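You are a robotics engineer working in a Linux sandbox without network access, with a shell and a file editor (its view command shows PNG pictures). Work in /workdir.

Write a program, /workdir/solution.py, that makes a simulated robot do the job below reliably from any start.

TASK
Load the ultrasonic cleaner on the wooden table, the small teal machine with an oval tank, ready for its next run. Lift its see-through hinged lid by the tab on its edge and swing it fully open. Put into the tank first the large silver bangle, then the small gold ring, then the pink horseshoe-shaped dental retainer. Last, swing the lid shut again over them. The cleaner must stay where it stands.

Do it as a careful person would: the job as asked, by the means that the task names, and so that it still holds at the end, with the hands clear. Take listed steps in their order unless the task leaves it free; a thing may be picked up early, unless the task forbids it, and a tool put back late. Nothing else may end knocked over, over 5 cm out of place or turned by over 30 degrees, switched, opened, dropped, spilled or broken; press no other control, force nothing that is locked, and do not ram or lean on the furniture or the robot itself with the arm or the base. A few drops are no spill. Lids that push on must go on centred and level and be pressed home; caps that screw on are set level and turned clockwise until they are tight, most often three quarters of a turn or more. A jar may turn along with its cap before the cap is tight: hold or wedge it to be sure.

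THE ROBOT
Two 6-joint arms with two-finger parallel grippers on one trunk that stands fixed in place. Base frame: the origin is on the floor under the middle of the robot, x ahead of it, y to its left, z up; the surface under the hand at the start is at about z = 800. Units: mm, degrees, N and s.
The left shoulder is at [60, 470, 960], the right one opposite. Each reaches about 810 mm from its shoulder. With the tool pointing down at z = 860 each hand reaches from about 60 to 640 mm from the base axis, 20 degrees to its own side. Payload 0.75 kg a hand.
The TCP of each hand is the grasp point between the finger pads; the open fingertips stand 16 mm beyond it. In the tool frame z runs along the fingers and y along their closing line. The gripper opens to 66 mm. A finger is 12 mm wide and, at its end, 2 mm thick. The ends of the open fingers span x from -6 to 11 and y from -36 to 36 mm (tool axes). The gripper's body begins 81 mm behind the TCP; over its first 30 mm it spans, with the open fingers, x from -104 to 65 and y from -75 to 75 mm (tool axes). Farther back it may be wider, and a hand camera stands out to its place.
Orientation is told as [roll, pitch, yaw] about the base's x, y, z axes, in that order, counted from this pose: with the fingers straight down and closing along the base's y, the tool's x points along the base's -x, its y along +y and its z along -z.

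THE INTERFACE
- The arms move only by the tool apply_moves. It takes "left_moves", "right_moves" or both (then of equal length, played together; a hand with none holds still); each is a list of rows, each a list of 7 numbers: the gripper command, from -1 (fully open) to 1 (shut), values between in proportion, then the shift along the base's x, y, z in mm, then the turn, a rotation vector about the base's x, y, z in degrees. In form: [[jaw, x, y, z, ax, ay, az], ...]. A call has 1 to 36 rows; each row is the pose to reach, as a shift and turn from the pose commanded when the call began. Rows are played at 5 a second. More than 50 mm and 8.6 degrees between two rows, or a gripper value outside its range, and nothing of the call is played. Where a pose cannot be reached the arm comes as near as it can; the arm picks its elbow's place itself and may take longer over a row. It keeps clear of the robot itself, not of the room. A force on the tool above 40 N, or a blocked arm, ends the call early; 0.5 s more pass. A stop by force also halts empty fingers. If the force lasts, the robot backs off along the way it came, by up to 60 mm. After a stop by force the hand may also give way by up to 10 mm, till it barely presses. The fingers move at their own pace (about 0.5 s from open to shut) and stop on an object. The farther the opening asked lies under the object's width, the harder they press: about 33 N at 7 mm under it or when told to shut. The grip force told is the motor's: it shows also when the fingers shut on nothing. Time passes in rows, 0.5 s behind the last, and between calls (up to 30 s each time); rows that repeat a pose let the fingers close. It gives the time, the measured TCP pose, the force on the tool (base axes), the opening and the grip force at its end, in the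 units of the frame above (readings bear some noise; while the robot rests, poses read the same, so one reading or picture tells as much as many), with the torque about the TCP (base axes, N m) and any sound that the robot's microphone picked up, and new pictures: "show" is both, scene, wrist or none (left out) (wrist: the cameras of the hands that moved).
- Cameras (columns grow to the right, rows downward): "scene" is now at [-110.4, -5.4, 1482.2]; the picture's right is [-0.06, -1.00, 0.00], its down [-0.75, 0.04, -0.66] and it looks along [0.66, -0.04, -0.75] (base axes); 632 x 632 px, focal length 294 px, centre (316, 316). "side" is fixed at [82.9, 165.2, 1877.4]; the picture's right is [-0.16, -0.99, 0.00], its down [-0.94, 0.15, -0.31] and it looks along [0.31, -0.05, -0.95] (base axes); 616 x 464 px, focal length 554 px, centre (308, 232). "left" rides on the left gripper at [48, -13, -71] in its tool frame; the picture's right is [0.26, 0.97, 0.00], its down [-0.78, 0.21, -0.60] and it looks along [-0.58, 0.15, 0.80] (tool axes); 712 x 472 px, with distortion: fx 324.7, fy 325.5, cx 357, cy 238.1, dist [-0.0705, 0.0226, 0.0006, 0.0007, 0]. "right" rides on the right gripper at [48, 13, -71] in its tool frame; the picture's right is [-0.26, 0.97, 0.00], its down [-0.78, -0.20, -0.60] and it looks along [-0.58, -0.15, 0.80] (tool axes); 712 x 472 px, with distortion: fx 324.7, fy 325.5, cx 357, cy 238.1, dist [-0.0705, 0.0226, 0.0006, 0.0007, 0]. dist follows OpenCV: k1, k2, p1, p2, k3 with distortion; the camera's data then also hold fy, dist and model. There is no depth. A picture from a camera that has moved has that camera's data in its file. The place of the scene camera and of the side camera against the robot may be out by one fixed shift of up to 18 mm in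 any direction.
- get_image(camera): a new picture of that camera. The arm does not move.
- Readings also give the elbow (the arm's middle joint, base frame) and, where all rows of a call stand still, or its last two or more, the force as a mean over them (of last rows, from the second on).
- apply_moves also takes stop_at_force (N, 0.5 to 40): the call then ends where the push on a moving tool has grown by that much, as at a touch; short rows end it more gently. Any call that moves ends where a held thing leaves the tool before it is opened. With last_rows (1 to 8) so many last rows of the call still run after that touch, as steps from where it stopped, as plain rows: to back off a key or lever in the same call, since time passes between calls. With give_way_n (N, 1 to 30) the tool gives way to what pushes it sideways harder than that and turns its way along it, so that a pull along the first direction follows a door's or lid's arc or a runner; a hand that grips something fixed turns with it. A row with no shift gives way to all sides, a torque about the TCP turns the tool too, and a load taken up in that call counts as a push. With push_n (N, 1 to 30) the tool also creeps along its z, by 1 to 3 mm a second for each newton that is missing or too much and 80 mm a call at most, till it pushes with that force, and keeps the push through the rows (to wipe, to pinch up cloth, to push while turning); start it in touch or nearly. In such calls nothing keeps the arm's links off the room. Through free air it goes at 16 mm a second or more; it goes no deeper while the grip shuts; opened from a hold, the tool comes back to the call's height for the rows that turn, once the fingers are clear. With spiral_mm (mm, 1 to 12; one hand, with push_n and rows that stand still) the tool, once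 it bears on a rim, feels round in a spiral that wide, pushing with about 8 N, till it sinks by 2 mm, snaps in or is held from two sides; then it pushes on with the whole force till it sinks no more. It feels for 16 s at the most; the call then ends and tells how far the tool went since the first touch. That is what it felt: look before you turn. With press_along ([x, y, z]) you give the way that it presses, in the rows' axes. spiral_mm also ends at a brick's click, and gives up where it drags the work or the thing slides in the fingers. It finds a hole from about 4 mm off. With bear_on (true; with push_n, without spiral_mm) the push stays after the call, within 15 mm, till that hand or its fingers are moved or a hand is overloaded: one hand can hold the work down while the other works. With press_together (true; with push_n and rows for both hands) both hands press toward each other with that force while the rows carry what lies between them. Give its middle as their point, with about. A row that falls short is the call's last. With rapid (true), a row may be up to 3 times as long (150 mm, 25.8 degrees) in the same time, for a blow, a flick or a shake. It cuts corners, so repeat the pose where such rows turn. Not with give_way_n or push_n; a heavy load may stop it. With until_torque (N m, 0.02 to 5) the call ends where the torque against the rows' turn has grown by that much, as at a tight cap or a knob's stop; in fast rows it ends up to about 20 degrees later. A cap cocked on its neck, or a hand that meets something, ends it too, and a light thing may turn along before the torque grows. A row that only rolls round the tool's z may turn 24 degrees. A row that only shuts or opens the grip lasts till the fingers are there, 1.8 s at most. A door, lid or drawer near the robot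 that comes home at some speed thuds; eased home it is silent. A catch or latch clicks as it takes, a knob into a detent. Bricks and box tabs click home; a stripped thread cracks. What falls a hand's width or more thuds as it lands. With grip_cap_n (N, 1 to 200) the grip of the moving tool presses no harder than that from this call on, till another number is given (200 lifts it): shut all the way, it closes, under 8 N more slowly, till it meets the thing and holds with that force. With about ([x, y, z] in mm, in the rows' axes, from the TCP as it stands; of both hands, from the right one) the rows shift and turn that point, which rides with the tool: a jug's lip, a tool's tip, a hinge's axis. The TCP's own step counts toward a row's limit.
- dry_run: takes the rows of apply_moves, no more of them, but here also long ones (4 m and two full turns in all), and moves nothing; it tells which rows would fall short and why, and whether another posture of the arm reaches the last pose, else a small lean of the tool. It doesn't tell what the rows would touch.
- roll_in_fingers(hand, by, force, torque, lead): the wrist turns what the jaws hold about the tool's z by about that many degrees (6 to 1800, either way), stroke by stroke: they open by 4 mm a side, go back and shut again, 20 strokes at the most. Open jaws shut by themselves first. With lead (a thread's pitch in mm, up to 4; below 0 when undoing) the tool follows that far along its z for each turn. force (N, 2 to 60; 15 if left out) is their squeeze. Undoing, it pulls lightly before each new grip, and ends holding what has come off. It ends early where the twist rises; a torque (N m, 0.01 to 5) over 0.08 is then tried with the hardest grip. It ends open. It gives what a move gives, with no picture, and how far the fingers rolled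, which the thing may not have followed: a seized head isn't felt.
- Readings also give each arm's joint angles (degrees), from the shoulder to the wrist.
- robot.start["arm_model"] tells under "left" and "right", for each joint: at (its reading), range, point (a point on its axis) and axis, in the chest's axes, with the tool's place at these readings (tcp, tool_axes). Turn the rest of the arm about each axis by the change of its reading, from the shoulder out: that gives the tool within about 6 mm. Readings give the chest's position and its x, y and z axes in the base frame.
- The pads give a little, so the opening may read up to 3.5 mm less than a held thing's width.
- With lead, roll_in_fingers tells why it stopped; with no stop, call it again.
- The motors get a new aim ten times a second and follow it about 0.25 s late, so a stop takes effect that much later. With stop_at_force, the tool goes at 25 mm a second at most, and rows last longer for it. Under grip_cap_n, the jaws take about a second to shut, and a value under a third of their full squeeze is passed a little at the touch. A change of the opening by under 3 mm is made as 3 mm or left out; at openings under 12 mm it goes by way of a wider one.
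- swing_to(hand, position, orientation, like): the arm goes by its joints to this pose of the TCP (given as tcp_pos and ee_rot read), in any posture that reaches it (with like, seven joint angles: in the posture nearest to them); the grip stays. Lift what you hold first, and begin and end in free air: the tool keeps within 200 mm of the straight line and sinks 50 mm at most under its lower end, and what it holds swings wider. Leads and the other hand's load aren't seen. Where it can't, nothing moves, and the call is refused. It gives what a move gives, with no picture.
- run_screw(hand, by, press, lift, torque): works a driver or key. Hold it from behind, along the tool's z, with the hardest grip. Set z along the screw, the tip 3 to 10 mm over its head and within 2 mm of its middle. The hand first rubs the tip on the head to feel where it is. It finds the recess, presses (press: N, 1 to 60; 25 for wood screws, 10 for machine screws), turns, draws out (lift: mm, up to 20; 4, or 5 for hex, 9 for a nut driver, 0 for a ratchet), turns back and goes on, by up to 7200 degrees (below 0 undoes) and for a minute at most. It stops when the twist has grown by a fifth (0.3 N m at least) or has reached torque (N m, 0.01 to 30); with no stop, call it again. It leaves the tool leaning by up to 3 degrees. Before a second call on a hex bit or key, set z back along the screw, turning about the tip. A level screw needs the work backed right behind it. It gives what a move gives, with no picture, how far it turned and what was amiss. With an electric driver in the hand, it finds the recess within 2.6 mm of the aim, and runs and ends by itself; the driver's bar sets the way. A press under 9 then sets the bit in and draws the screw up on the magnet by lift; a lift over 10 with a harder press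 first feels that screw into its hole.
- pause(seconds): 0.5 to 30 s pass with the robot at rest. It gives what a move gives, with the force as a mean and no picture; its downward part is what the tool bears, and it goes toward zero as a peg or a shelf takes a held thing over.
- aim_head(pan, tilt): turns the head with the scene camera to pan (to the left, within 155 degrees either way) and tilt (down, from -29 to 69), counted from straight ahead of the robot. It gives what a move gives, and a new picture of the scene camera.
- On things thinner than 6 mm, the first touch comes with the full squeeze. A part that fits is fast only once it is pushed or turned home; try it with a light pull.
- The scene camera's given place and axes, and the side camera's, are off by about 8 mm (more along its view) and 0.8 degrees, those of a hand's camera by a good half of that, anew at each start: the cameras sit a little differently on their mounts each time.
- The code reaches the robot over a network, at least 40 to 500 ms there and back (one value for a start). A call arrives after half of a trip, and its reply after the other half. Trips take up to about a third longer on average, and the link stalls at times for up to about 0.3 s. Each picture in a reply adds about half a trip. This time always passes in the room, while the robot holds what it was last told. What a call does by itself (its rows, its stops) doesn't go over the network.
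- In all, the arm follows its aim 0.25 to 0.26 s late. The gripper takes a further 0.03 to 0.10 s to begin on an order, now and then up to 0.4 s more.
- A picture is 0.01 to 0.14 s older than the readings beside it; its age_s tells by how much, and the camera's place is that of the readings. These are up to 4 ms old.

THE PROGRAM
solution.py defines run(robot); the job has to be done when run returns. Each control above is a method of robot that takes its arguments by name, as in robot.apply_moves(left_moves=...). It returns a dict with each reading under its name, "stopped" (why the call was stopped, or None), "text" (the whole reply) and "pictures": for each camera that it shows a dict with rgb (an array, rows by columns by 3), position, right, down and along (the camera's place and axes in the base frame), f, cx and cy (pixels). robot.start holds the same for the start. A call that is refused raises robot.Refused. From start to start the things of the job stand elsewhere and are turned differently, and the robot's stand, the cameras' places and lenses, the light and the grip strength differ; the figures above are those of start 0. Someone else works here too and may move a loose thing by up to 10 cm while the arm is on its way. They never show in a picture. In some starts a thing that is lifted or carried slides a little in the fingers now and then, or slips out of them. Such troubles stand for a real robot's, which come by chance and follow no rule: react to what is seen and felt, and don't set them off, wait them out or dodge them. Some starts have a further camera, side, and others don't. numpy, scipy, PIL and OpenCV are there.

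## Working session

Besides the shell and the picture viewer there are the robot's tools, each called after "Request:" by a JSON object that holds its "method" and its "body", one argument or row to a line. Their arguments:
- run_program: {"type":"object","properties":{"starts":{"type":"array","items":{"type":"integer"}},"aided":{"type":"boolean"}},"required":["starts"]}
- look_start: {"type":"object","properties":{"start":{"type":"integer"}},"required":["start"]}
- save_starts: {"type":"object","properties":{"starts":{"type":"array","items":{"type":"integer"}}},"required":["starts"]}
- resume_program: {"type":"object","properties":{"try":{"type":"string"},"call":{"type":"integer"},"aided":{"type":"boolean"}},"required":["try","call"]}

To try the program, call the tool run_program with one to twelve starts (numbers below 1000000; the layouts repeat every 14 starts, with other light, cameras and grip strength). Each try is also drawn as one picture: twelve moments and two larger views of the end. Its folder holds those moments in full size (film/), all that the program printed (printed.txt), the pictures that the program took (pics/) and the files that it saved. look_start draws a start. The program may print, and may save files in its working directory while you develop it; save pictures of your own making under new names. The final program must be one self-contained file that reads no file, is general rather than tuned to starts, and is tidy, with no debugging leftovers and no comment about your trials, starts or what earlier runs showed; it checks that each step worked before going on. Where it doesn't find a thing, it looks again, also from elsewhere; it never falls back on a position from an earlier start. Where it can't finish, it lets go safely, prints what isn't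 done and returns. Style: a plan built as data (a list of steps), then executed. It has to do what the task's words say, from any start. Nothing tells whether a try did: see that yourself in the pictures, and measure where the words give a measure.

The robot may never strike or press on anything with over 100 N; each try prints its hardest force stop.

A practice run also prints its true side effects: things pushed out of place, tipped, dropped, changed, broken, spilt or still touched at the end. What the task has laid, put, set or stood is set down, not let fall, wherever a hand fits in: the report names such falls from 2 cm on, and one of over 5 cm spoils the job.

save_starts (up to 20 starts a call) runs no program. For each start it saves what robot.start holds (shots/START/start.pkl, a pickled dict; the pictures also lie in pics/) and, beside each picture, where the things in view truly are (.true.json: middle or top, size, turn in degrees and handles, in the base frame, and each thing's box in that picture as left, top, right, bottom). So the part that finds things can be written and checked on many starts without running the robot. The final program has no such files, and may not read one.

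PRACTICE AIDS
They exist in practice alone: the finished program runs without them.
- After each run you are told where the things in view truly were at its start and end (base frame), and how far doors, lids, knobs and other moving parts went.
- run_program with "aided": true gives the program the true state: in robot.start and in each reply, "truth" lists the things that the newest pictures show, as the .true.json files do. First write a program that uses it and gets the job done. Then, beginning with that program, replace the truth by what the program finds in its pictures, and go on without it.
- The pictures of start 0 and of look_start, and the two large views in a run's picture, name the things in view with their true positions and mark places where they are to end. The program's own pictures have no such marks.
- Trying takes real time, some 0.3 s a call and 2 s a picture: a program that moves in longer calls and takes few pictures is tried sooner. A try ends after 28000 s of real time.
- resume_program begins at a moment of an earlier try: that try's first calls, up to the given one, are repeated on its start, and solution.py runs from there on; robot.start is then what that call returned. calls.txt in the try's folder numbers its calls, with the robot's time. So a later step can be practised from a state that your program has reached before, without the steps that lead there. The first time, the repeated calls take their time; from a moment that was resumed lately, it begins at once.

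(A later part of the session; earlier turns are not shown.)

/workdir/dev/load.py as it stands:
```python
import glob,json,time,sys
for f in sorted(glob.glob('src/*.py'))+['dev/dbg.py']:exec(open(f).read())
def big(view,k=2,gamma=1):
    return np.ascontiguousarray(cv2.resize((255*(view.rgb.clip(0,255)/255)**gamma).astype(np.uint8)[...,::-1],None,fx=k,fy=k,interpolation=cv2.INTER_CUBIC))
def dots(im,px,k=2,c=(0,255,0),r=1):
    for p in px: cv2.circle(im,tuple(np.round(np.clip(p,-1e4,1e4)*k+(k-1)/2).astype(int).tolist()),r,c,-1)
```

```bash
cd /workdir && cat src/d_room.py src/d_things.py
```

```text
# ---------------------------------------------------------------- free space

TABLE = 800.0

# Boxes round the gripper's body and cameras, in the tool frame.
BODY = [([-30, -75, -100], [30, 75, -78]), ([-104, -25, -132], [-40, 25, -95]),
        ([30, -24, -95], [65, 24, -68]), ([-34, -34, -200], [34, 34, -105])]


def box_surface(low, high, spacing):
    points = np.stack(grid(*[np.linspace(a, b, int((b - a) / spacing) + 2) for a, b in zip(low, high)]), 1)
    return points[((points == low) | (points == high)).any(1)]


BODY_POINTS = np.concatenate([box_surface(low, high, 24) for low, high in BODY])


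def finger_points(opening, up_to=FINGER[0][0]):
    """Points along the fingers' edges, from their roots up to a given z."""
    table = np.array(FINGER)[::-1]
    sections = [[z] + [np.interp(z, table[:, 0], column) for column in table.T[1:]]
                for z in np.linspace(table[0, 0], up_to, 9)]
    return np.concatenate([finger_corners(side, opening, sections) for side in (1, -1)])


def tips(opening):
    return np.concatenate([finger_corners(side, opening, [FINGER[0], (9.0, -5, 9, 1, 5)]) for side in (1, -1)])


def beyond(*gaps):
    """Signed distance from a body that is the overlap of slabs, given the distances from each."""
    gaps = np.stack(np.broadcast_arrays(*gaps))
    return np.sqrt((np.maximum(gaps, 0) ** 2).sum(0)) + np.minimum(gaps.max(0), 0)


def box_gap(p, low, high):
    return beyond(*[np.maximum(low[k] - p[..., k], p[..., k] - high[k]) for k in range(3)])


def oval_gap(p, radii):
    x, y = p[..., 0] - TANK_MIDDLE[0], p[..., 1] - TANK_MIDDLE[1] + 1e-6
    k = np.hypot(x / radii[0], y / radii[1])
    return (k - 1) * k / np.hypot(x / radii[0] ** 2, y / radii[1] ** 2)


def cleaner_gap(p, lid):
    """Distance of points in the cleaner's frame from all of it but the tank's floor, with the lid at an angle."""
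    z = p[..., 2]
    base = box_gap(p, [-94, -85, 0], [94, 86, BASE_TOP + 7])
    tank = beyond(oval_gap(p, TANK_OUTER), z - TANK_RIM)
    hollow = oval_gap(p, TANK_INNER)
    p = apply(inv(lid_pose(lid)), p)
    cover = beyond(oval_gap(p, TANK_OUTER), np.abs(p[..., 2] - 114) - 3)
    tab = box_gap(p, [-16, -58, 112], [16, -40, 117])
    return np.minimum(np.maximum(np.minimum(base, tank), -hollow), np.minimum(cover, tab))


def tool_axes(bearing, pitch, spin=0):
    """Fingers leaning by pitch toward a bearing; without spin the hand's camera looks that way too."""
    return about(2, bearing) @ about(1, -np.asarray(pitch, float)) @ about(2, spin) @ TOOL_DOWN


def holding(R, place, point=FINGERTIP):
    """Tool poses with axes R that bring a point of the tool to a place."""
    return pose(R, place - R @ np.asarray(point, float))


def backed(T, distance):
    return T @ pose(p=np.multiply.outer(distance, -UP))


def raised(T, height):
    return pose(p=np.multiply.outer(height, UP)) @ T


def short(value, wanted):
    return np.maximum(wanted - value, 0)


def strain(room):
    """The cost of having this many degrees left in the tightest joint."""
    return 1.5 * short(room, 10) + 30 * short(room, 0)


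def squeeze(gap):
    """The cost of passing a thing this closely."""
    return short(gap, 18) + 4 * short(gap, 8) + 30 * short(gap, 3)


def cheapest(cost, ranges, random, count=1500, rounds=6):
    """The cheapest parameters within their ranges and their cost, by sampling ever closer round the best ones."""
    low, high = np.array(ranges, float).T
    x = random.uniform(low, high, (2 * count, len(low)))
    for share in np.linspace(0, 1, rounds + 1):
        costs = cost(x.T)
        order = np.argsort(costs)
        best = x[order[:int(80 * 0.06 ** share)]]
        steps = random.normal(size=(count // 3, len(low))) * (high - low) * 0.08 * 0.12 ** share
        steps *= random.random(steps.shape) < 0.6
        x = np.clip(np.concatenate([best, best[random.integers(len(best), size=len(steps))] + steps]), low, high)
    return best[0], costs[order[0]]


# ---------------------------------------------------------------- what is known of the scene

class Scene:
    """The cleaner's pose, its lid's angle and the arms' joint offsets, kept up to date by a Kalman filter."""

    OFFSET_DOUBT = np.array([0.5, 0.7, 0.7, 1.5, 1.5, 2.5])

    def __init__(self, arms):
        self.arms = arms
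        self.cleaner, self.lid, self.sure = None, 0.0, False
        self.doubt = np.diag(np.r_[np.zeros(7), self.OFFSET_DOUBT, self.OFFSET_DOUBT] ** 2)
        self.last_motors = [arm.motors for arm in arms]
        self.lying, self.loaded = {}, {}
        self.dark_spots = np.zeros((0, 3))

    def contents(self):
        """Points, in the cleaner's frame, along the things in the tank."""
        return np.concatenate([np.zeros((0, 3))] + [apply(T, thing.wire) for thing, T in self.loaded.items()])

    def clutter(self, thing):
        """Points of all else that lies on the table."""
        others = [apply(T, other.wire) for other, T in self.lying.items() if other is not thing]
        return np.concatenate(others + [self.dark_spots])

    def set_cleaner(self, place, yaw):
        self.cleaner = pose(about(2, yaw), [place[0], place[1], TABLE])
        self.doubt[:6], self.doubt[:, :6] = 0, 0
        self.doubt[:6, :6] = np.diag(np.array([30, 30, 2, 1.5, 1.5, 15]) ** 2)

    def loosen(self, mm, lid=0):
        """Allow for the cleaner and its lid having been moved."""
        self.doubt[:7, :7] += np.diag(np.r_[mm * np.array([1, 1, 0.1, 0.05, 0.05, 0.7]), lid] ** 2)

    def correct(self, arm, residuals, noise):
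        """Take in a measurement: residuals(cleaner's pose, lid's angle, tool's pose) is zero but for this noise."""
        k = self.arms.index(arm)
        own = np.arange(6) + 7 + 6 * k
        travel = min(norm(arm.motors - self.last_motors[k]), 60)
        self.doubt[own, own] += 0.03 ** 2 + 0.0006 * travel
        self.last_motors[k] = arm.motors
        centre = apply(self.cleaner, CLEANER_MIDDLE)

        def f(x):
            return residuals(nudge(x[:6], centre) @ self.cleaner, self.lid + x[6], arm.forward(arm.joints + x[own]))

        x = np.zeros(19)
        for _ in range(3):
            r = f(x)
            J = np.stack([(f(x + 0.02 * e) - r) / 0.02 for e in np.eye(19)], 1)
            gain = self.doubt @ J.T @ inv(J @ self.doubt @ J.T + noise)
            x = gain @ (J @ x - r)
        self.doubt -= gain @ J @ self.doubt
        self.cleaner, self.lid = nudge(x[:6], centre) @ self.cleaner, np.clip(self.lid + x[6], 0, LID_OPEN)
        for other, change in zip(self.arms, x[7:].reshape(2, 6)):
            other.offsets = other.offsets + change

    def take_sighting(self, arm, sighting):
        def residuals(cleaner, lid, tool):
            T = inv(tool @ arm.mount) @ cleaner
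            return np.r_[apply(T, CLEANER_MIDDLE) - apply(sighting.pose, CLEANER_MIDDLE),
                         turn_vector(T[:3, :3] @ sighting.pose[:3, :3].T), lid - sighting.angle]

        surprise = residuals(self.cleaner, self.lid, arm.pose)
        moved = norm(surprise[:3]) + 2 * norm(surprise[3:6])
        self.loosen(moved * (moved > (20 if arm.measured else 60)),
                    surprise[6] * (sighting.certain and abs(surprise[6]) > 5))
        noise = np.array([0.4] * 3 + [0.25] * 3 + [0.25 if sighting.shows_lid else 6.0])
        self.correct(arm, residuals, sighting.doubt + np.diag(noise ** 2))

    def take_touch(self, arm):
        """Take in that the arm's fingertips rest on the table."""
        corners = tips(arm.width)
        self.correct(arm, lambda _, __, tool: apply(tool, corners)[:, 2].min(keepdims=True) - TABLE, np.eye(1) * 0.7)

    def gap(self, points, lid=None, floor=TABLE):
        """Distance of points from the table, the robot's own plate and the cleaner."""
        gap = np.minimum(points[..., 2] - floor, np.maximum(points[..., 0] - 200, points[..., 2] - TABLE - 60))
        if self.cleaner is None:
            return gap
        return np.minimum(gap, cleaner_gap(apply(inv(self.cleaner), points), self.lid if lid is None else lid))

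    def clearance(self, arm, q, points, lid=None, floor=TABLE):
        """For each set of joint angles, the least distance of the arm and these tool points from anything."""
        elbow, wrist, T = arm.links(q)
        forearm = elbow[..., None, :] + np.linspace(0, 1, 7)[:, None] * (wrist - elbow)[..., None, :]
        return np.minimum(self.gap(apply(T, points), lid, floor).min(-1), self.gap(forearm, lid).min(-1) - 50)


# ---------------------------------------------------------------- the things to load

class Thing:
    """A flat ring or arc, taken by its wall. Its frame lies under the arc's centre; an open arc bulges toward y."""

    def __init__(self, name, radii, span, wall, colourful, cue):
        """cue: how much a spot looks like the thing, given how much lighter, bluer and greener it is than around."""
        self.name, self.radii, self.span, self.wall = name, np.array(radii), span, wall
        self.colourful, self.cue = colourful, cue
        self.small = radii[0] < 15
        self.opening = min(wall + 22, 1.75 * radii[0])
        self.grip_range = (0, 360) if span == 360 else (40, span - 40)
        self.wire, self.outward = self.arc(np.linspace(0, span, 12 if self.small else 24, endpoint=span < 360))
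        self.underside = self.wire * [1, 1, 0]
        self.middle = self.wire.mean(0)

    def arc(self, angle):
        """Points along the middle of the wall, and the outward directions there."""
        unit = np.stack([np.cos(np.radians(angle)), np.sin(np.radians(angle)), 0 * angle], -1)
        outward = unit / np.r_[self.radii, 1]
        return unit * np.r_[self.radii, 0] + self.wall / 2 * UP, outward / norm(outward, axis=-1, keepdims=True)

    def grasp(self, angle, flip, pitch):
        """Tool poses in the thing's frame that close across the wall, the fingertips on the table."""
        place, outward = self.arc(angle)
        R = tool_axes(heading(outward) + np.where(flip > 0, 90, -90), pitch)
        toward_low_corner = 5 * np.sign(pitch) * (1 - np.exp(-np.abs(pitch) / 18))
        T = holding(R, place) @ pose(p=np.multiply.outer(toward_low_corner, [-1, 0, 0]))
        return raised(T, -apply(T, finger_corners(1, 0, FINGER[:1]))[..., 2].min(-1))


def more(value):
    return np.maximum(value, 0)


BANGLE = Thing("silver bangle", (28.3, 28.3), 360, 7.0, 0.25,
               lambda light, blue, green: more(blue) + 0.5 * np.abs(light))
RING = Thing("gold ring", (9.2, 9.2), 360, 4.0, 0.5,
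             lambda light, blue, green: more(0.6 * more(-light) - blue))
RETAINER = Thing("dental retainer", (24.5, 28.0), 180, 10.0, 0.75,
                 lambda light, blue, green: 1.5 * more(-green))
THINGS = (BANGLE, RING, RETAINER)
RELEASE_PLAY = 11.0


class TopView:
    """A picture laid flat, at 1 mm a pixel, on the xy plane of a frame, with its colours against their surroundings."""

    def __init__(self, view, frame, reach, allowed=None):
        self.frame, self.reach = frame, reach
        steps = np.arange(-reach, reach + 1.0)
        self.points = apply(frame, np.stack([*np.meshgrid(steps, steps), np.zeros((len(steps),) * 2)], -1))
        seen = apply(inv(view.pose), self.points)
        pixels = view.pixels(seen)
        self.valid = view.inside(pixels, 3) & (seen[..., 2] > 30) & (view.sample(view.hidden, pixels) == 0)
        if allowed is not None:
            self.valid &= allowed(self.points)
        r, g, b = np.moveaxis(np.log(view.sample(view.rgb, pixels).clip(0) + 25), -1, 0)
        self.colours = np.stack([(r + g + b) / 3 - 4.5, b - r, g - (r + b) / 2], -1)
        weight = self.valid[..., None] + np.float32(1e-6)
        mean = cv2.blur(self.colours * weight, (41, 41)) / cv2.blur(weight, (41, 41))[..., None]
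        filled = np.where(self.valid[..., None], self.colours, mean)
        around = cv2.medianBlur((128.5 + 100 * filled).clip(0, 255).astype(np.uint8), 41)
        self.contrast = (self.colours - (around - 128.0) / 100) * self.valid[..., None]
        dy, dx = np.gradient(cv2.GaussianBlur(filled.astype(np.float32), (0, 0), 0.6), axis=(0, 1))
        inner = cv2.erode(self.valid.astype(np.uint8), np.ones((5, 5), np.uint8))
        energy, along, across = [cv2.GaussianBlur(product.sum(-1) * inner, (0, 0), 1.3)
                                 for product in (dx * dx + dy * dy, dx * dx - dy * dy, 2 * dx * dy)]
        grain = 3 * np.median(energy[inner > 0]) + 1e-6 if inner.any() else 1
        self.edges = np.stack([along, across], -1) / (energy + grain)[..., None]

    def match(self, thing, cue, x, y, yaw):
        """For each placing of a thing, how well its wall stands out in colour and how well the edges run along it."""
        T = pose(about(2, yaw), np.stack([x, y, 0 * x], -1) + self.reach)
        across = np.array([-0.5, -0.3, 0, 0.3, 0.5]) * thing.wall + [-2.5, 0, 0, 0, 2.5]
        pixels = apply(T, (thing.wire[:, None] + across[:, None] * thing.outward[:, None]).reshape(-1, 3))[..., :2]
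        samples = View.sample(np.dstack([cue, self.valid, self.edges]).astype(np.float32), pixels)
        value, valid, cosine, sine = np.moveaxis(samples.reshape(len(x), -1, 5, 4), -1, 0)
        ridge = value[..., 1:4].mean(-1) - value[..., [0, 4]].max(-1)
        double = 2 * np.radians(heading(thing.outward) + yaw[:, None])
        edge = cosine[..., 1:4].mean(-1) * np.cos(double) + sine[..., 1:4].mean(-1) * np.sin(double)
        valid = valid[..., 1:4].min(-1)
        score = thing.colourful * ridge / (np.abs(ridge) + 0.06) + (1 - thing.colourful) * edge
        score = np.sort(score * valid + 0.25 * (1 - valid), 1)
        return 0.6 * score.mean(1) + 0.4 * score[:, :score.shape[1] // 2].mean(1)

    def find(self, thing, random, tries=5):
        """The most likely pose of a thing whose wall's middle lies in this plane, and its score from 0 to 1."""
        cue = cv2.GaussianBlur(thing.cue(*np.moveaxis(self.contrast, -1, 0)).astype(np.float32), (0, 0), 0.7)
        size = int(thing.radii.max() + thing.wall + 4)
        y, x = np.mgrid[-size:size + 1, -size:size + 1]
        off, double = np.abs(np.hypot(x, y) - thing.radii.mean()) - thing.wall / 2, 2 * np.arctan2(y, x)
        wall, beside = [(mask / mask.sum()) for mask in (off < 0, (off > 1) & (off < 5))]
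        layers = [(2 * thing.colourful * cue / (cue + 0.15), wall - beside),
                  ((1 - thing.colourful) * self.edges[..., 0], wall * np.cos(double)),
                  ((1 - thing.colourful) * self.edges[..., 1], wall * np.sin(double))]
        rough = sum(cv2.filter2D(image, -1, kernel, borderType=cv2.BORDER_CONSTANT) for image, kernel in layers)
        found = []
        for _ in range(tries):
            peak = cv2.minMaxLoc(rough)[3]
            cv2.circle(rough, peak, 10, -1, -1)
            play = (3, 0) if thing.span == 360 else (7, 180)
            ranges = [(p - self.reach - play[0], p - self.reach + play[0]) for p in peak] + [(-play[1], play[1])]
            found.append(cheapest(lambda x: -self.match(thing, cue, *x), ranges, random, 100 + 3 * play[1], 4))
        (x, y, yaw), cost = min(found, key=lambda f: f[1])
        return self.frame @ pose(about(2, yaw), [x, y, -thing.wall / 2]), -cost

    def dark_spots(self):
        """Places far darker than the wood."""
        light, valid = self.colours[::3, ::3, 0], self.valid[::3, ::3]
        return self.points[::3, ::3][valid & (light < np.median(light[valid]) - 0.75)]


def table_view(view, thing, centre, reach):
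    def on_table(p):
        return (p[..., 0] > 240) & (np.abs(p[..., 1]) < 400)

    return TopView(view, pose(p=[centre[0], centre[1], TABLE + thing.wall / 2]), reach, on_table)


def tank_view(view, thing, cleaner):
    eye = apply(inv(cleaner), view.pose[:3, 3])

    def through_mouth(p):
        p = apply(inv(cleaner), p)
        at_rim = p + (eye - p) * (TANK_RIM - p[..., 2:]) / (eye[2] - p[..., 2:])
        return (oval_gap(p, TANK_INNER) < 2) & (oval_gap(at_rim, TANK_INNER) < -2)

    return TopView(view, cleaner @ pose(p=[*TANK_MIDDLE, TANK_FLOOR + thing.wall / 2]), 95, through_mouth)


def cleaner_places(view):
    """Places on the table with a blue patch of the cleaner's size, the likeliest first."""
    top = TopView(view, pose(p=[500, 0, TABLE + 70]), 447)
    blue = cv2.resize(top.colours[..., 1].astype(np.float32), None, fx=0.2, fy=0.2, interpolation=cv2.INTER_AREA)
    points = top.points[2::5, 2::5]
    off = np.abs(points[..., :2] - [500, 0])
    blue = np.clip(blue - np.median(blue[(off < [180, 120]).all(-1)]) - 0.1, 0, 0.3)
    radius = 5 * np.hypot(*np.mgrid[-32:33, -32:33])
    patch, around = [mask / mask.sum() for mask in (radius < 95, (radius > 125) & (radius < 160))]
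    score = np.where((off < [260, 320]).all(-1), cv2.filter2D(blue, -1, patch - around), -1)
    for _ in range(3):
        peak = cv2.minMaxLoc(score)[3]
        cv2.circle(score, peak, 30, -1, -1)
        yield np.r_[points[peak[1], peak[0], :2], TABLE]
```

```bash
cd /workdir && cat src/c_vis.py
```

```text
# ---------------------------------------------------------------- pictures

class View:
    """A picture without lens distortion, and the camera's pose in the base frame."""

    def __init__(self, picture):
        rgb = picture["rgb"]
        self.focal = np.array([picture["f"], picture.get("fy", picture["f"])])
        self.centre = np.array([picture["cx"], picture["cy"]])
        self.size = np.array(rgb.shape[1::-1])
        if "dist" in picture:
            K = np.array([[self.focal[0], 0, self.centre[0]], [0, self.focal[1], self.centre[1]], [0, 0, 1]])
            maps = cv2.initUndistortRectifyMap(K, np.array(picture["dist"], float), None, K,
                                               rgb.shape[1::-1], cv2.CV_32FC1)
            rgb = cv2.remap(rgb, *maps, cv2.INTER_CUBIC, borderMode=cv2.BORDER_REPLICATE)
        self.rgb = rgb.astype(np.float32)
        self.pose = pose(axes_matrix(picture["right"], picture["down"], picture["along"]), picture["position"])
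        smooth = cv2.GaussianBlur(self.rgb, (0, 0), 0.8)
        self.light = smooth.mean(2)
        self.blue = np.log((smooth[..., 2] + 25) / (smooth[..., 0] + 25))
        self.hidden, self.grey = np.zeros(rgb.shape[:2], np.float32), 0.0

    def pixels(self, points):
        """Pixels of points given in the camera's frame."""
        return points[..., :2] / np.maximum(points[..., 2:], 5) * self.focal + self.centre

    def project(self, points):
        return self.pixels(apply(inv(self.pose), points))

    def inside(self, pixels, border=0):
        return ((pixels >= border) & (pixels <= self.size - 1 - border)).all(-1)

    @staticmethod
    def sample(image, pixels):
        """Image values at a two-dimensional array of pixels."""
        pixels = pixels.astype(np.float32)
        return cv2.remap(image, pixels[..., 0], pixels[..., 1], cv2.INTER_LINEAR, borderMode=cv2.BORDER_REPLICATE)


def fill_hull(image, pixels, value):
    hull = cv2.convexHull(np.round(np.clip(pixels, -5e3, 5e3) * 8).astype(np.int32))
    cv2.fillConvexPoly(image, hull, value, shift=3)


def in_front(points, near=20):
    """The corners of a convex body in the camera's frame, with what lies behind the camera cut off."""
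    front, back = points[points[:, 2] > near], points[points[:, 2] <= near]
    a, b = front[::len(front) // 30 + 1, None], back[::len(back) // 30 + 1]
    return np.concatenate([front, (a + (b - a) * (a[..., 2:] - near) / (a[..., 2:] - b[:, 2:])).reshape(-1, 3)])


def hull_samples(view, points, spacing):
    """Evenly spaced samples on the outline of a convex body: their pixels, outward normals and places."""
    uv = view.pixels(points)
    first = cv2.convexHull(uv.astype(np.float32), returnPoints=False)[:, 0]
    second = np.roll(first, -1)
    edge = uv[second] - uv[first]
    length = norm(edge, axis=1) + 1e-9
    ends = np.r_[0, np.cumsum(length)]
    along = np.arange(spacing / 2, min(ends[-1], 30000), spacing)
    k = np.searchsorted(ends, along) - 1
    t = ((along - ends[k]) / length[k])[:, None]
    a, b = points[first[k]], points[second[k]]
    t_space = t * a[:, 2:] / (t * a[:, 2:] + (1 - t) * b[:, 2:])
    normal = edge[k, ::-1] * [1, -1] / length[k, None]
    pixel = uv[first[k]] + edge[k] * t
    keep = view.inside(pixel, 5)
    return pixel[keep], normal[keep], (a + (b - a) * t_space)[keep]


def profiles(view, images, pixels, normals, reach):
    """For each image, the values one pixel before and behind the places along each normal."""
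    s = np.arange(-reach - 1, reach + 1.01, 0.5)
    line = pixels[:, None] + s[:, None] * normals[:, None]
    values = [view.sample(image, line) for image in images]
    return s[2:-2], [(v[:, :-4], v[:, 4:]) for v in values]


def best_peak(s, score, reach):
    """Place and height of the strongest nearby peak in each row."""
    peak = np.zeros(score.shape, bool)
    peak[:, 1:-1] = (score[:, 1:-1] >= score[:, :-2]) & (score[:, 1:-1] >= score[:, 2:])
    k = np.argmax(np.sqrt(np.maximum(score, 0)) * np.exp(-0.5 * (s / reach) ** 2) * peak, 1)
    row, k = np.arange(len(score)), np.clip(k, 1, len(s) - 2)
    a, b, c = score[row, k - 1], score[row, k], score[row, k + 1]
    fine = np.clip(0.5 * (a - c) / np.minimum(a - 2 * b + c, -1e-6), -0.5, 0.5)
    return s[k] + 0.5 * fine, b * peak[row, k] * (a > 0) * (c > 0)


def solve(residuals, x, sigma, weights, scale, rounds=3):
    """Robust Gauss-Newton steps on x, which is expected within sigma of zero. Gives x and its covariance."""
    for _ in range(rounds):
        r = residuals(x)
        J = np.stack([(residuals(x + 0.02 * e) - r) / 0.02 for e in np.eye(len(x))], 1)
        w = weights / (1 + (r / scale) ** 2)
        H = J.T @ (J * w[:, None]) + np.diag(1 / sigma ** 2)
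        x = x - np.linalg.solve(H, J.T @ (w * r) + x / sigma ** 2)
    return x, inv(H)


# ---------------------------------------------------------------- the fingers in the hand's camera

# Cross-sections of a finger: z, then its span in x and, from the pad outward, in y.
FINGER = [(16.6, -2.4, 7.5, 0.0, 1.8), (-20.0, -15.2, 15.0, 3.4, 17.4), (-40.0, -23.0, 22.0, 4.0, 25.0),
          (-51.0, -28.0, 28.0, 5.0, 27.0), (-70.0, -28.0, 22.0, 5.0, 27.0)]


def finger_corners(side, width, sections):
    return np.array([[x, side * (width / 2 + y), z] for z, *span in sections for x in span[:2] for y in span[2:]])


def hide_fingers(view, mount, width):
    """Mark the fingers in a picture, and take their colour for grey."""
    for side in (1, -1):
        for k in range(len(FINGER) - 1):
            corners = finger_corners(side, width, FINGER[k:k + 2])
            fill_hull(view.hidden, view.pixels(apply(inv(mount), corners)), 1)
    view.grey = np.median(view.blue[view.hidden > 0])
    view.hidden = cv2.dilate(view.hidden, np.ones((11, 11), np.uint8))


def fit_mount(views, width, told):
    """The camera's true pose on the tool, from the outlines of the dark fingers; and the share that fits."""
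    x, sigma = np.zeros(6), np.array([5, 5, 5, 0.3, 0.3, 0.3])
    for reach in (45, 35, 25, 15, 8, 5, 3, 3):
        to_camera = inv(nudge(x, told[:3, 3]) @ told)
        found = []
        for view, side in [(view, side) for view in views for side in (1, -1)]:
            corners = apply(to_camera, finger_corners(side, width, FINGER[:2]))
            pixel, normal, place = hull_samples(view, corners, 3)
            place = apply(inv(to_camera), place)
            s, [(inner, outer)] = profiles(view, [view.light], pixel, normal, reach)
            still_finger = np.maximum.accumulate(np.pad(inner, ((0, 0), (3, 0)))[:, :-3], 1) < 110
            shift, height = best_peak(s, (outer - inner) * still_finger, 2 * reach)
            weight = np.clip((height - 8) / 15, 0, 1) * (place[:, 2] > -19)
            found.append((place, pixel + shift[:, None] * normal, normal, weight))
        place, edge, normal, weight = map(np.concatenate, zip(*found))

        def residuals(x):
            return ((views[0].pixels(apply(inv(nudge(x, told[:3, 3]) @ told), place)) - edge) * normal).sum(1)

        x = solve(residuals, x, sigma, weight, reach / 5)[0]
    share = (weight * (np.abs(residuals(x)) < 0.8)).sum() / (place[:, 2] > -19).sum()
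    return nudge(x, told[:3, 3]) @ told, share


# ---------------------------------------------------------------- the cleaner
# Its frame: origin on the table under the middle of its base, y from the tab toward the hinge.

TANK_MIDDLE = np.array([0.0, 15.3])
TANK_OUTER, TANK_INNER = np.array([92.7, 60.2]), np.array([84.0, 52.0])
BASE_TOP, TANK_FLOOR, TANK_RIM = 55.0, 60.0, 110.0
CLEANER_MIDDLE = np.array([0.0, 0.0, 90.0])
HINGE = np.array([0.0, 79.0, 113.0])
LID_OPEN = 100.0
TAB_WIDTH = 31.0

# Convex parts: corner points, and how blue each looks (the table counts as 0).
PARTS = {
    "base": (rounded_box([-93.7, -84.2, 2], [93.7, 79.3, BASE_TOP], 14.2), 3),
    "button": (np.concatenate([oval(10.1, 10.1, z, (45, -65), 16) for z in (BASE_TOP, 62)]), 1),
    "hinge": (rounded_box([-19.7, 70, 70], [19.7, 85.6, 109.1], 1), 1),
    "tank": (np.concatenate([oval(*TANK_OUTER, z, TANK_MIDDLE) for z in (BASE_TOP, 108)]), 1),
    "lid": (np.concatenate([oval(91.5 * k, 59.5 * k, z, TANK_MIDDLE) for k, z in ((1, 114.4), (0.6, 116))]), 2),
    "tab": (rounded_box([-15.8, -57.6, 112.8], [15.8, -40.9, 116.3], 1), 3),
}
LID_PARTS = ("lid", "tab")


def lid_pose(angle):
    """Carries points of the shut lid to where they are when it is open by this angle."""
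    R = about(0, -np.asarray(angle, float))
    return pose(R, HINGE - R @ HINGE)


def paint_cleaner(view, T, angle, image):
    """Paint part numbers, far parts first, for the cleaner at pose T in the camera's frame."""
    eye = inv(T)[:3, 3]
    behind = {"hinge": eye[1] < 72, "button": (eye[:2] - [45, -65]) @ [0.35, -0.93] < -15}
    names = ["base", *[n for n in behind if behind[n]], "tank", *[n for n in behind if not behind[n]], *LID_PARTS]
    bodies = [in_front(apply(T @ lid_pose(angle * (name in LID_PARTS)), PARTS[name][0])) for name in names]
    names, bodies = [name for name, body in zip(names, bodies) if len(body)], [body for body in bodies if len(body)]
    for k, body in enumerate(bodies):
        fill_hull(image, view.pixels(body), k + 1)
    return names, bodies, np.array([0] + [PARTS[name][1] for name in names])


def cleaner_edges(view, T, angle, reach):
    """The visible outline of the cleaner's parts, and the edges found within reach of it."""
    labels = np.zeros(view.light.shape, np.uint8)
    names, bodies, blueness = paint_cleaner(view, T, angle, labels)
    if not names:
        return None
    outline = []
    for k, (name, body) in enumerate(zip(names, bodies), 1):
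        pixel, normal, place = hull_samples(view, body, 2 if name in ("tab", "button") else 4)
        inner, outer, at = [tuple(np.round(pixel + d * normal).astype(int).T[::-1]) for d in (-2, 2, 0)]
        keep = (labels[inner] == k) & (labels[outer] < k) & (view.hidden[at] == 0)
        on_lid = name in LID_PARTS
        place = apply(inv(T @ lid_pose(angle * on_lid)), place)
        sign = np.sign(blueness[k] - blueness[labels[outer]])
        outline.append([a[keep] for a in (pixel, normal, place, sign, np.full(len(keep), name))])
    pixel, normal, place, sign, part = map(np.concatenate, zip(*outline))
    if len(pixel) < 30:
        return None
    s, (blue, light, hidden) = profiles(view, [view.blue, view.light, view.hidden], pixel, normal, reach)
    d_blue = blue[0] - blue[1]
    d_light = np.abs(light[0] - light[1]) / (0.5 * (light[0] + light[1]) + 60)
    expected = d_blue * sign[:, None]
    score = np.where(sign[:, None] != 0, expected + 0.5 * d_light * (expected > 0), 0.6 * (np.abs(d_blue) + d_light))
    shift, height = best_peak(s, score * (hidden[0] + hidden[1] == 0), reach)
    return place, part, pixel + shift[:, None] * normal, normal, np.clip((height - 0.03) / 0.1, 0, 1), shift


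def tint_match(view, T, angle):
    """The share of the tank's mouth that looks blue where the lid should cover it, and grey where it should not."""
    mouth, lid = np.zeros((2, *view.light.shape), np.uint8)
    for image, body in ((mouth, apply(T, oval(*TANK_INNER, TANK_RIM, TANK_MIDDLE))),
                        (lid, apply(T @ lid_pose(angle), PARTS["lid"][0]))):
        if (body[:, 2] > 20).any():
            fill_hull(image, view.pixels(in_front(body)), 1)
    agrees = ((view.blue > view.grey + 0.15) == (lid > 0))[(mouth > 0) & (view.hidden == 0)]
    return (agrees.sum() + 100) / (agrees.size + 100)


class Sighting:
    """The cleaner's pose in a camera's frame and its lid's angle, fitted to the edges in one picture."""

    def __init__(self, view, guess, angle, doubt, reaches):
        """doubt: how many mm and degrees the guessed pose, and how many degrees the lid's angle, may be off."""
        x, sigma = np.zeros(7), np.array([doubt[0]] * 3 + [doubt[1]] * 3 + [doubt[2]])
        centre = apply(guess, CLEANER_MIDDLE)
        self.pose, self.angle = guess, angle
        self.share, self.count = 0.0, 0
        self.plausible = self.shows_lid = self.certain = False
        for reach in reaches:
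            edges = cleaner_edges(view, self.pose, self.angle, reach)
            if edges is None:
                return
            place, part, edge, normal, weight, _ = edges
            on_lid = np.isin(part, LID_PARTS)

            def residuals(x):
                points = np.where(on_lid[:, None], apply(lid_pose(angle + x[6]), place), place)
                return ((view.pixels(apply(nudge(x, centre) @ guess, points)) - edge) * normal).sum(1)

            x, self.doubt = solve(residuals, x, sigma, weight * min(0.15, 1.5 / reach), reach / 5)
            self.pose, self.angle = nudge(x, centre) @ guess, angle + x[6]
        fits = (np.abs(residuals(x)) < 1.2) & (weight > 0.15)
        self.share, self.count = fits.mean(), int(fits.sum())
        tab, lid = [fits[part == name].sum() / max((part == name).sum(), 20) for name in ("tab", "lid")]
        self.plausible = self.share > 0.55 and self.count > 100 and tint_match(view, self.pose, self.angle) > 0.55
        self.shows_lid = tab > 0.45 or lid > 0.6
        self.certain = self.plausible and self.share > 0.7 and tab > 0.45 and lid > 0.6


def aim_at_cleaner(view, T, angle, reach=18):
    """Turn a rough pose in the camera's frame so that the cleaner's shape covers the bluest patch nearby.

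    Gives that pose and how well it matches."""
    labels = np.zeros(view.light.shape, np.uint8)
    blueness = paint_cleaner(view, T, angle, labels)[2]

    def small(image):
        return cv2.resize(image.astype(np.float32), None, fx=0.25, fy=0.25, interpolation=cv2.INTER_AREA)

    shape = small(np.minimum(blueness[labels], 2))
    near = cv2.dilate((shape > 0).astype(np.uint8), np.ones((15, 15), np.uint8)) > 0
    if not near.any():
        return T, 0.0
    shape = np.where(near, shape - shape[near].mean(), 0).astype(np.float32)
    blue = np.clip(view.blue, -0.9, 0.4)
    blue = small((blue - blue[view.hidden == 0].mean()) * (1 - view.hidden))
    _, match, _, peak = cv2.minMaxLoc(cv2.matchTemplate(np.pad(blue, reach), shape, cv2.TM_CCORR))
    right, down = np.degrees((np.array(peak) - reach) * 4 / view.focal)
    return pose(turn([-down, right, 0])) @ T, match / (norm(shape) + 1e-6)


FINE_FIT = (6, 2, 4), (12, 8, 6, 4, 3, 3)
ROUGH_FIT = (20, 6, 4), (24, 24, 16, 12, 8, 6, 4, 3, 3)


def best_sighting(sightings):
    return max(sightings, key=lambda seen: seen.share * seen.count)


def search_cleaner(view, place, angle):
    """The best sighting of a cleaner that stands on the table near a place, turned any way."""
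    eye, guesses = view.pose[:3, 3], []
    for yaw in range(0, 360, 15):
        T = pose(about(2, yaw), place)
        for reach in (40, 8):
            aimed, match = aim_at_cleaner(view, inv(view.pose) @ T, angle, reach)
            ray = apply(view.pose @ aimed, CLEANER_MIDDLE) - eye
            T[:2, 3] = eye[:2] + ray[:2] * (place[2] + CLEANER_MIDDLE[2] - eye[2]) / min(ray[2], -1)
        guesses.append((match, T))
    guesses.sort(key=lambda guess: -guess[0])
    return best_sighting(Sighting(view, inv(view.pose) @ T, angle, *ROUGH_FIT) for _, T in guesses[:8])


def sight_near(view, T, angle):
    """The best sighting of a cleaner that is believed at pose T."""
    guess = inv(view.pose) @ T
    seen = Sighting(view, guess, angle, *FINE_FIT)
    if seen.share < 0.7:
        other = Sighting(view, aim_at_cleaner(view, guess, angle)[0], angle, *ROUGH_FIT)
        if other.share * other.count > 1.25 * seen.share * seen.count:
            return other
    return seen


def sight_anyhow(view, T, angle):
    """The same from a picture of the whole cleaner, even if it or its lid has been moved."""
    seen = sight_near(view, T, angle)
    if not seen.plausible:
        seen = best_sighting([seen, search_cleaner(view, T[:3, 3], angle)])
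    if seen.certain:
        return seen
    others = [Sighting(view, seen.pose, other, *FINE_FIT) for other in range(0, 101, 10)]
    return best_sighting([other for other in others if other.certain] or [seen])


def hide_cleaner(view, T, angle):
    labels = np.zeros(view.light.shape, np.uint8)
    paint_cleaner(view, inv(view.pose) @ T, angle, labels)
    view.hidden = np.maximum(view.hidden, cv2.dilate(labels, np.ones((5, 5), np.uint8)) > 0)
```

```bash
cd /workdir && cat dev/dbg.py dev/hooks.py dev/e9.py dev/sub.py dev/t_held.py; ls runs | tail -20
```

```text
import pickle
np.set_printoptions(precision=1,suppress=True,linewidth=200)
LOG=[]
def truth_pose(things):
    t={x['name']:x for x in things};l=t['ultrasonic cleaner lid']
    a=np.array(l['axis'],float);c=t['ultrasonic cleaner']
    return pose(about(2,c['yaw']),[*c['centre'][:2],800])
def overlay(view,T,angle,name):
    im=np.ascontiguousarray(cv2.resize(view.rgb.clip(0,255).astype(np.uint8)[...,::-1],None,fx=2,fy=2,interpolation=cv2.INTER_CUBIC))
    e=cleaner_edges(view,T,angle,3)
    if e is not None:
        place,part,edge,normal,w,shift=e
        for p,n,s,ww in zip(edge,normal,shift,w):
            cv2.circle(im,tuple(np.round((p-n*s)*2+.5).astype(int).tolist()),1,(0,255,0) if ww>.15 and abs(s)<1.2 else (0,0,255),-1)
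    cv2.imwrite(name,im)
def dump(): pickle.dump(LOG,open('log.pkl','wb'))
def truth_thing(things,thing):
    t={x['name']:x for x in things}.get(thing.name)
    if t is None: return None
    T=pose(about(2,t['yaw']),[*t['centre'][:2],TABLE])
    return T@pose(p=[0,-15,0]) if thing is RETAINER else T
def note(w,arm):
    r=arm.reply
    LOG.append(dict(pictures={arm.side:r['pictures'][arm.side]},truth=r.get('truth'),hand=arm.side,mount=arm.mount,tool=arm.pose,C=w.scene.cleaner,lid=w.scene.lid,width=arm.width,time=r['time_s'],tag=TAG[0],loaded={t.name:T for t,T in w.scene.loaded.items()},lying={t.name:T for t,T in w.scene.lying.items()},held=None if arm.load is None else (arm.load.name,arm.held),motors=arm.motors))
TAG=['']
def dump(): pickle.dump(LOG,open('log.pkl','wb'));pickle.dump(LAG,open('lag.pkl','wb'))
def true_lid(arm):
    t={x['name']:x for x in arm.reply.get('truth') or []};c=t.get('ultrasonic cleaner',{})
    return t.get('ultrasonic cleaner lid',{}).get('now'),c.get('centre'),c.get('yaw'),c.get('tilt')


# ---- development hooks
import builtins
_trace=[]
def print(*a):
    s=' '.join(map(str,a));_trace.append(s)
    if s.startswith(('Trouble','Not done','the ','   STOP')): builtins.print(s[:130])
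def _hook(owner,name,after=None,before=None):
    g=globals()
    f=getattr(owner,name) if owner else g[name]
    def w(*a,**k):
        if before: before(*a,**k)
        r=f(*a,**k)
        if after: after(r,*a,**k)
        return r
    if owner: setattr(owner,name,w)
    else: g[name]=w
W=[None]
def now(): return max(a.reply['time_s'] for a in W[0].arms)
_hook(Worker,'__init__',lambda r,w,robot:W.__setitem__(0,w))
def _read(r,arm,reply):
    if reply.get('sound'): print('   sound',reply['sound'],reply['time_s'])
    if reply.get('stopped') or 'out of reach' in reply.get('text',''): print('   STOP',reply.get('stopped'),reply['text'][:260].replace('\n',' '))
_hook(Arm,'read',_read)
def _pic(view,w,arm):
    import sys
    TAG[0]=sys._getframe(2).f_code.co_name
    if TAG[0]=='look': TAG[0]=sys._getframe(3).f_code.co_name
    note(w,arm)
_hook(Worker,'picture',_pic)
_hook(None,'fit_mount',lambda r,v,wd,told:print('  mount %.2f'%r[1],r[0][:3,3]-told[:3,3]))
def _seen(tag):
    def f(s,view,T,angle):
        d=inv(inv(view.pose)@T)@s.pose if T.ndim==2 else view.pose@s.pose
        a=[a for a in W[0].arms if a.side==LOG[-1]['hand']][0]
        print('  #%d %s %s share %.2f n %d clear %d%d%d lid %.1f'%(len(LOG)-1,tag,a.side,s.share,s.count,s.plausible,s.shows_lid,s.certain,s.angle),apply(d,CLEANER_MIDDLE)-CLEANER_MIDDLE,turn_vector(d[:3,:3]),true_lid(a) if a.reply.get('truth') else '')
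    return f
_hook(None,'sight_near',_seen('near'));_hook(None,'search_cleaner',_seen('search'))
_hook(None,'sight_anyhow',lambda s,*a:None if s.certain else _seen('ANYHOW')(s,*a))
def _found(r,top,thing,*a):
    T,s=r;tr=truth_thing(LOG[-1]['truth'],thing) if LOG and LOG[-1]['truth'] else None
    print('  #%d find %s reach %d score %.2f at'%(len(LOG)-1,thing.name,top.reach,s),T[:3,3],'yaw %.0f'%heading(T[:3,0]),'' if tr is None else ('err',(T-tr)[:2,3]))
_hook(TopView,'find',_found)
_hook(None,'plan_stroke',lambda s,sc,*a:print('t=%.0f stroke'%now(),s.arm.side,'%.0f->%.0f'%(s.start,s.end),np.r_[s.first,s.pitch(s.end),s.flip,s.roll],'cost %.0f'%Stroke(s.arm,s.start,s.end,[s.first,s.rate,s.flip,s.roll]).cost(sc)[0]))
_hook(None,'plan_pick',lambda r,sc,th,*a:print('t=%.0f pick'%now(),th.name,r[0].side,'tilt %.0f'%np.degrees(np.arccos(-r[1][2,2])),'cost %.0f + %.0f'%(pick_cost(sc,r[0],th,(sc.lying[th]@r[1])[None])[0],set_cost(sc,r[0],th,inv(r[1]),r[2][:,None])[0]),'dark',len(sc.dark_spots)))
_hook(None,'plan_set',lambda T,sc,arm,*a:print('t=%.0f set'%now(),apply(T@arm.held,arm.load.middle),'width',arm.width))
_hook(Arm,'grip',lambda r,a,f:print('  grip',r))
_hook(Arm,'reach',lambda r,a,T,step,within,*k:print('   reach left %.1f'%r,a.miss(T)) if r>within else None)
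_hook(Worker,'touch_down',lambda r,w,a,T:print('  touched',a.miss(T)@a.pose[:3,:3]))
_hook(Worker,'carry_tab',lambda r,w,s:print('  carried to %.1f width %.1f'%(w.scene.lid,s.arm.width),'pinch',s.pinch,'miss',s.arm.miss(w.scene.cleaner@s.poses(w.scene.lid)[0])))
_hook(Worker,'inspect',lambda r,w,*a,**k:print('  inspected: lid %.1f +- %.1f'%(w.scene.lid,w.scene.doubt[6,6]**.5),w.scene.cleaner[:3,3],'%.1f'%heading(w.scene.cleaner[:3,0])))
_hook(Arm,'open',before=lambda a,o:print('  release width',a.width) if a.load else None)
_run=run
def run(robot):
    try: _run(robot);print('t=%.0f'%now())
    finally: pickle.dump(LOG,open('log.pkl','wb'));open('trace.txt','w').write('\n'.join(_trace)+'\n')
_hook(Worker,'pinch_tab',lambda r,w,s:print('  pinched',s.arm.miss(w.scene.cleaner@s.poses(w.scene.lid)[0])))
_hook(Worker,'lower',lambda r,w,a,T:print('  lowered',a.miss(T)))
_pp=plan_pick
def plan_pick(scene,thing,random):
    scene.lid=100.
    try: return _pp(scene,thing,random)
    finally: scene.lid=0.
def shake(w,thing):
    w.find(thing);arm=w.pick(thing);w.picture(arm);robot=w.robot;out=[thing.name,'%.1f'%arm.width]
    S=(1.,2,3,2,1,0,1,2,3,2,1,0,1,2,3,2,1,0)
    for k in range(10):
        r=robot.apply_moves(**{arm.side+'_moves':[list(map(float,[1,-20*s,-30*s*arm.sign,30*s,3*s,3*s,0])) for s in S]})
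        wd=r[arm.side+'_grip_width'];out.append('%d:%.1f'%(k+1,wd))
        if r['stopped'] or wd<1.5: out.append(str(r['stopped'])[:30]);break
    builtins.print(' '.join(out))
    arm.read(r);arm.anchor();w.picture(arm);w.put_back();w.withdraw(arm);arm.open(JAW_OPEN)
PLAN=[PLAN[0]]+[('shake',shake,(t,),2) for t in (RING,)]
def sub(f,*pairs):
    s=open(f).read()
    for a,b in zip(pairs[::2],pairs[1::2]):
        assert a in s,(f,a)
        s=s.replace(a,b)
    open(f,'w').write(s)
def between(f,a,b,new):
    s=open(f).read();i=s.index(a);j=s.index(b,i) if b else len(s)
    open(f,'w').write(s[:i]+new+s[j:])
exec(open('dev/load.py').read())
# held crops: out.png run:idx ...
ims=[]
for a in sys.argv[2:]:
    r,i=a.split(':');d=pickle.load(open(f'runs/{r}/log.pkl','rb'))[int(i)]
    v=View(d['pictures'][d['hand']]);c=v.pixels(apply(inv(d['mount']),FINGERTIP)).astype(int)
    im=big(v,1,0.8)[c[1]-60:c[1]+50,c[0]-75:c[0]+75];im=cv2.resize(im,None,fx=2.4,fy=2.4,interpolation=cv2.INTER_CUBIC)
    cv2.putText(im,a[4:]+' t%.0f w%.1f'%(d['time'],d['width']),(5,18),0,.6,(0,0,255),2);ims.append(im)
while len(ims)%4: ims.append(0*ims[0])
cv2.imwrite(sys.argv[1],np.vstack([np.hstack(ims[k:k+4]) for k in range(0,len(ims),4)]))
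025_start8
026_start8
027_start1
028_start8
029_start8
030_start1
030_start8
031_start13
031_start4
031_start9
032_start18
032_start4
032_start7
033_start10
033_start11
033_start12
033_start13
033_start2
033_start8
033_start9
```

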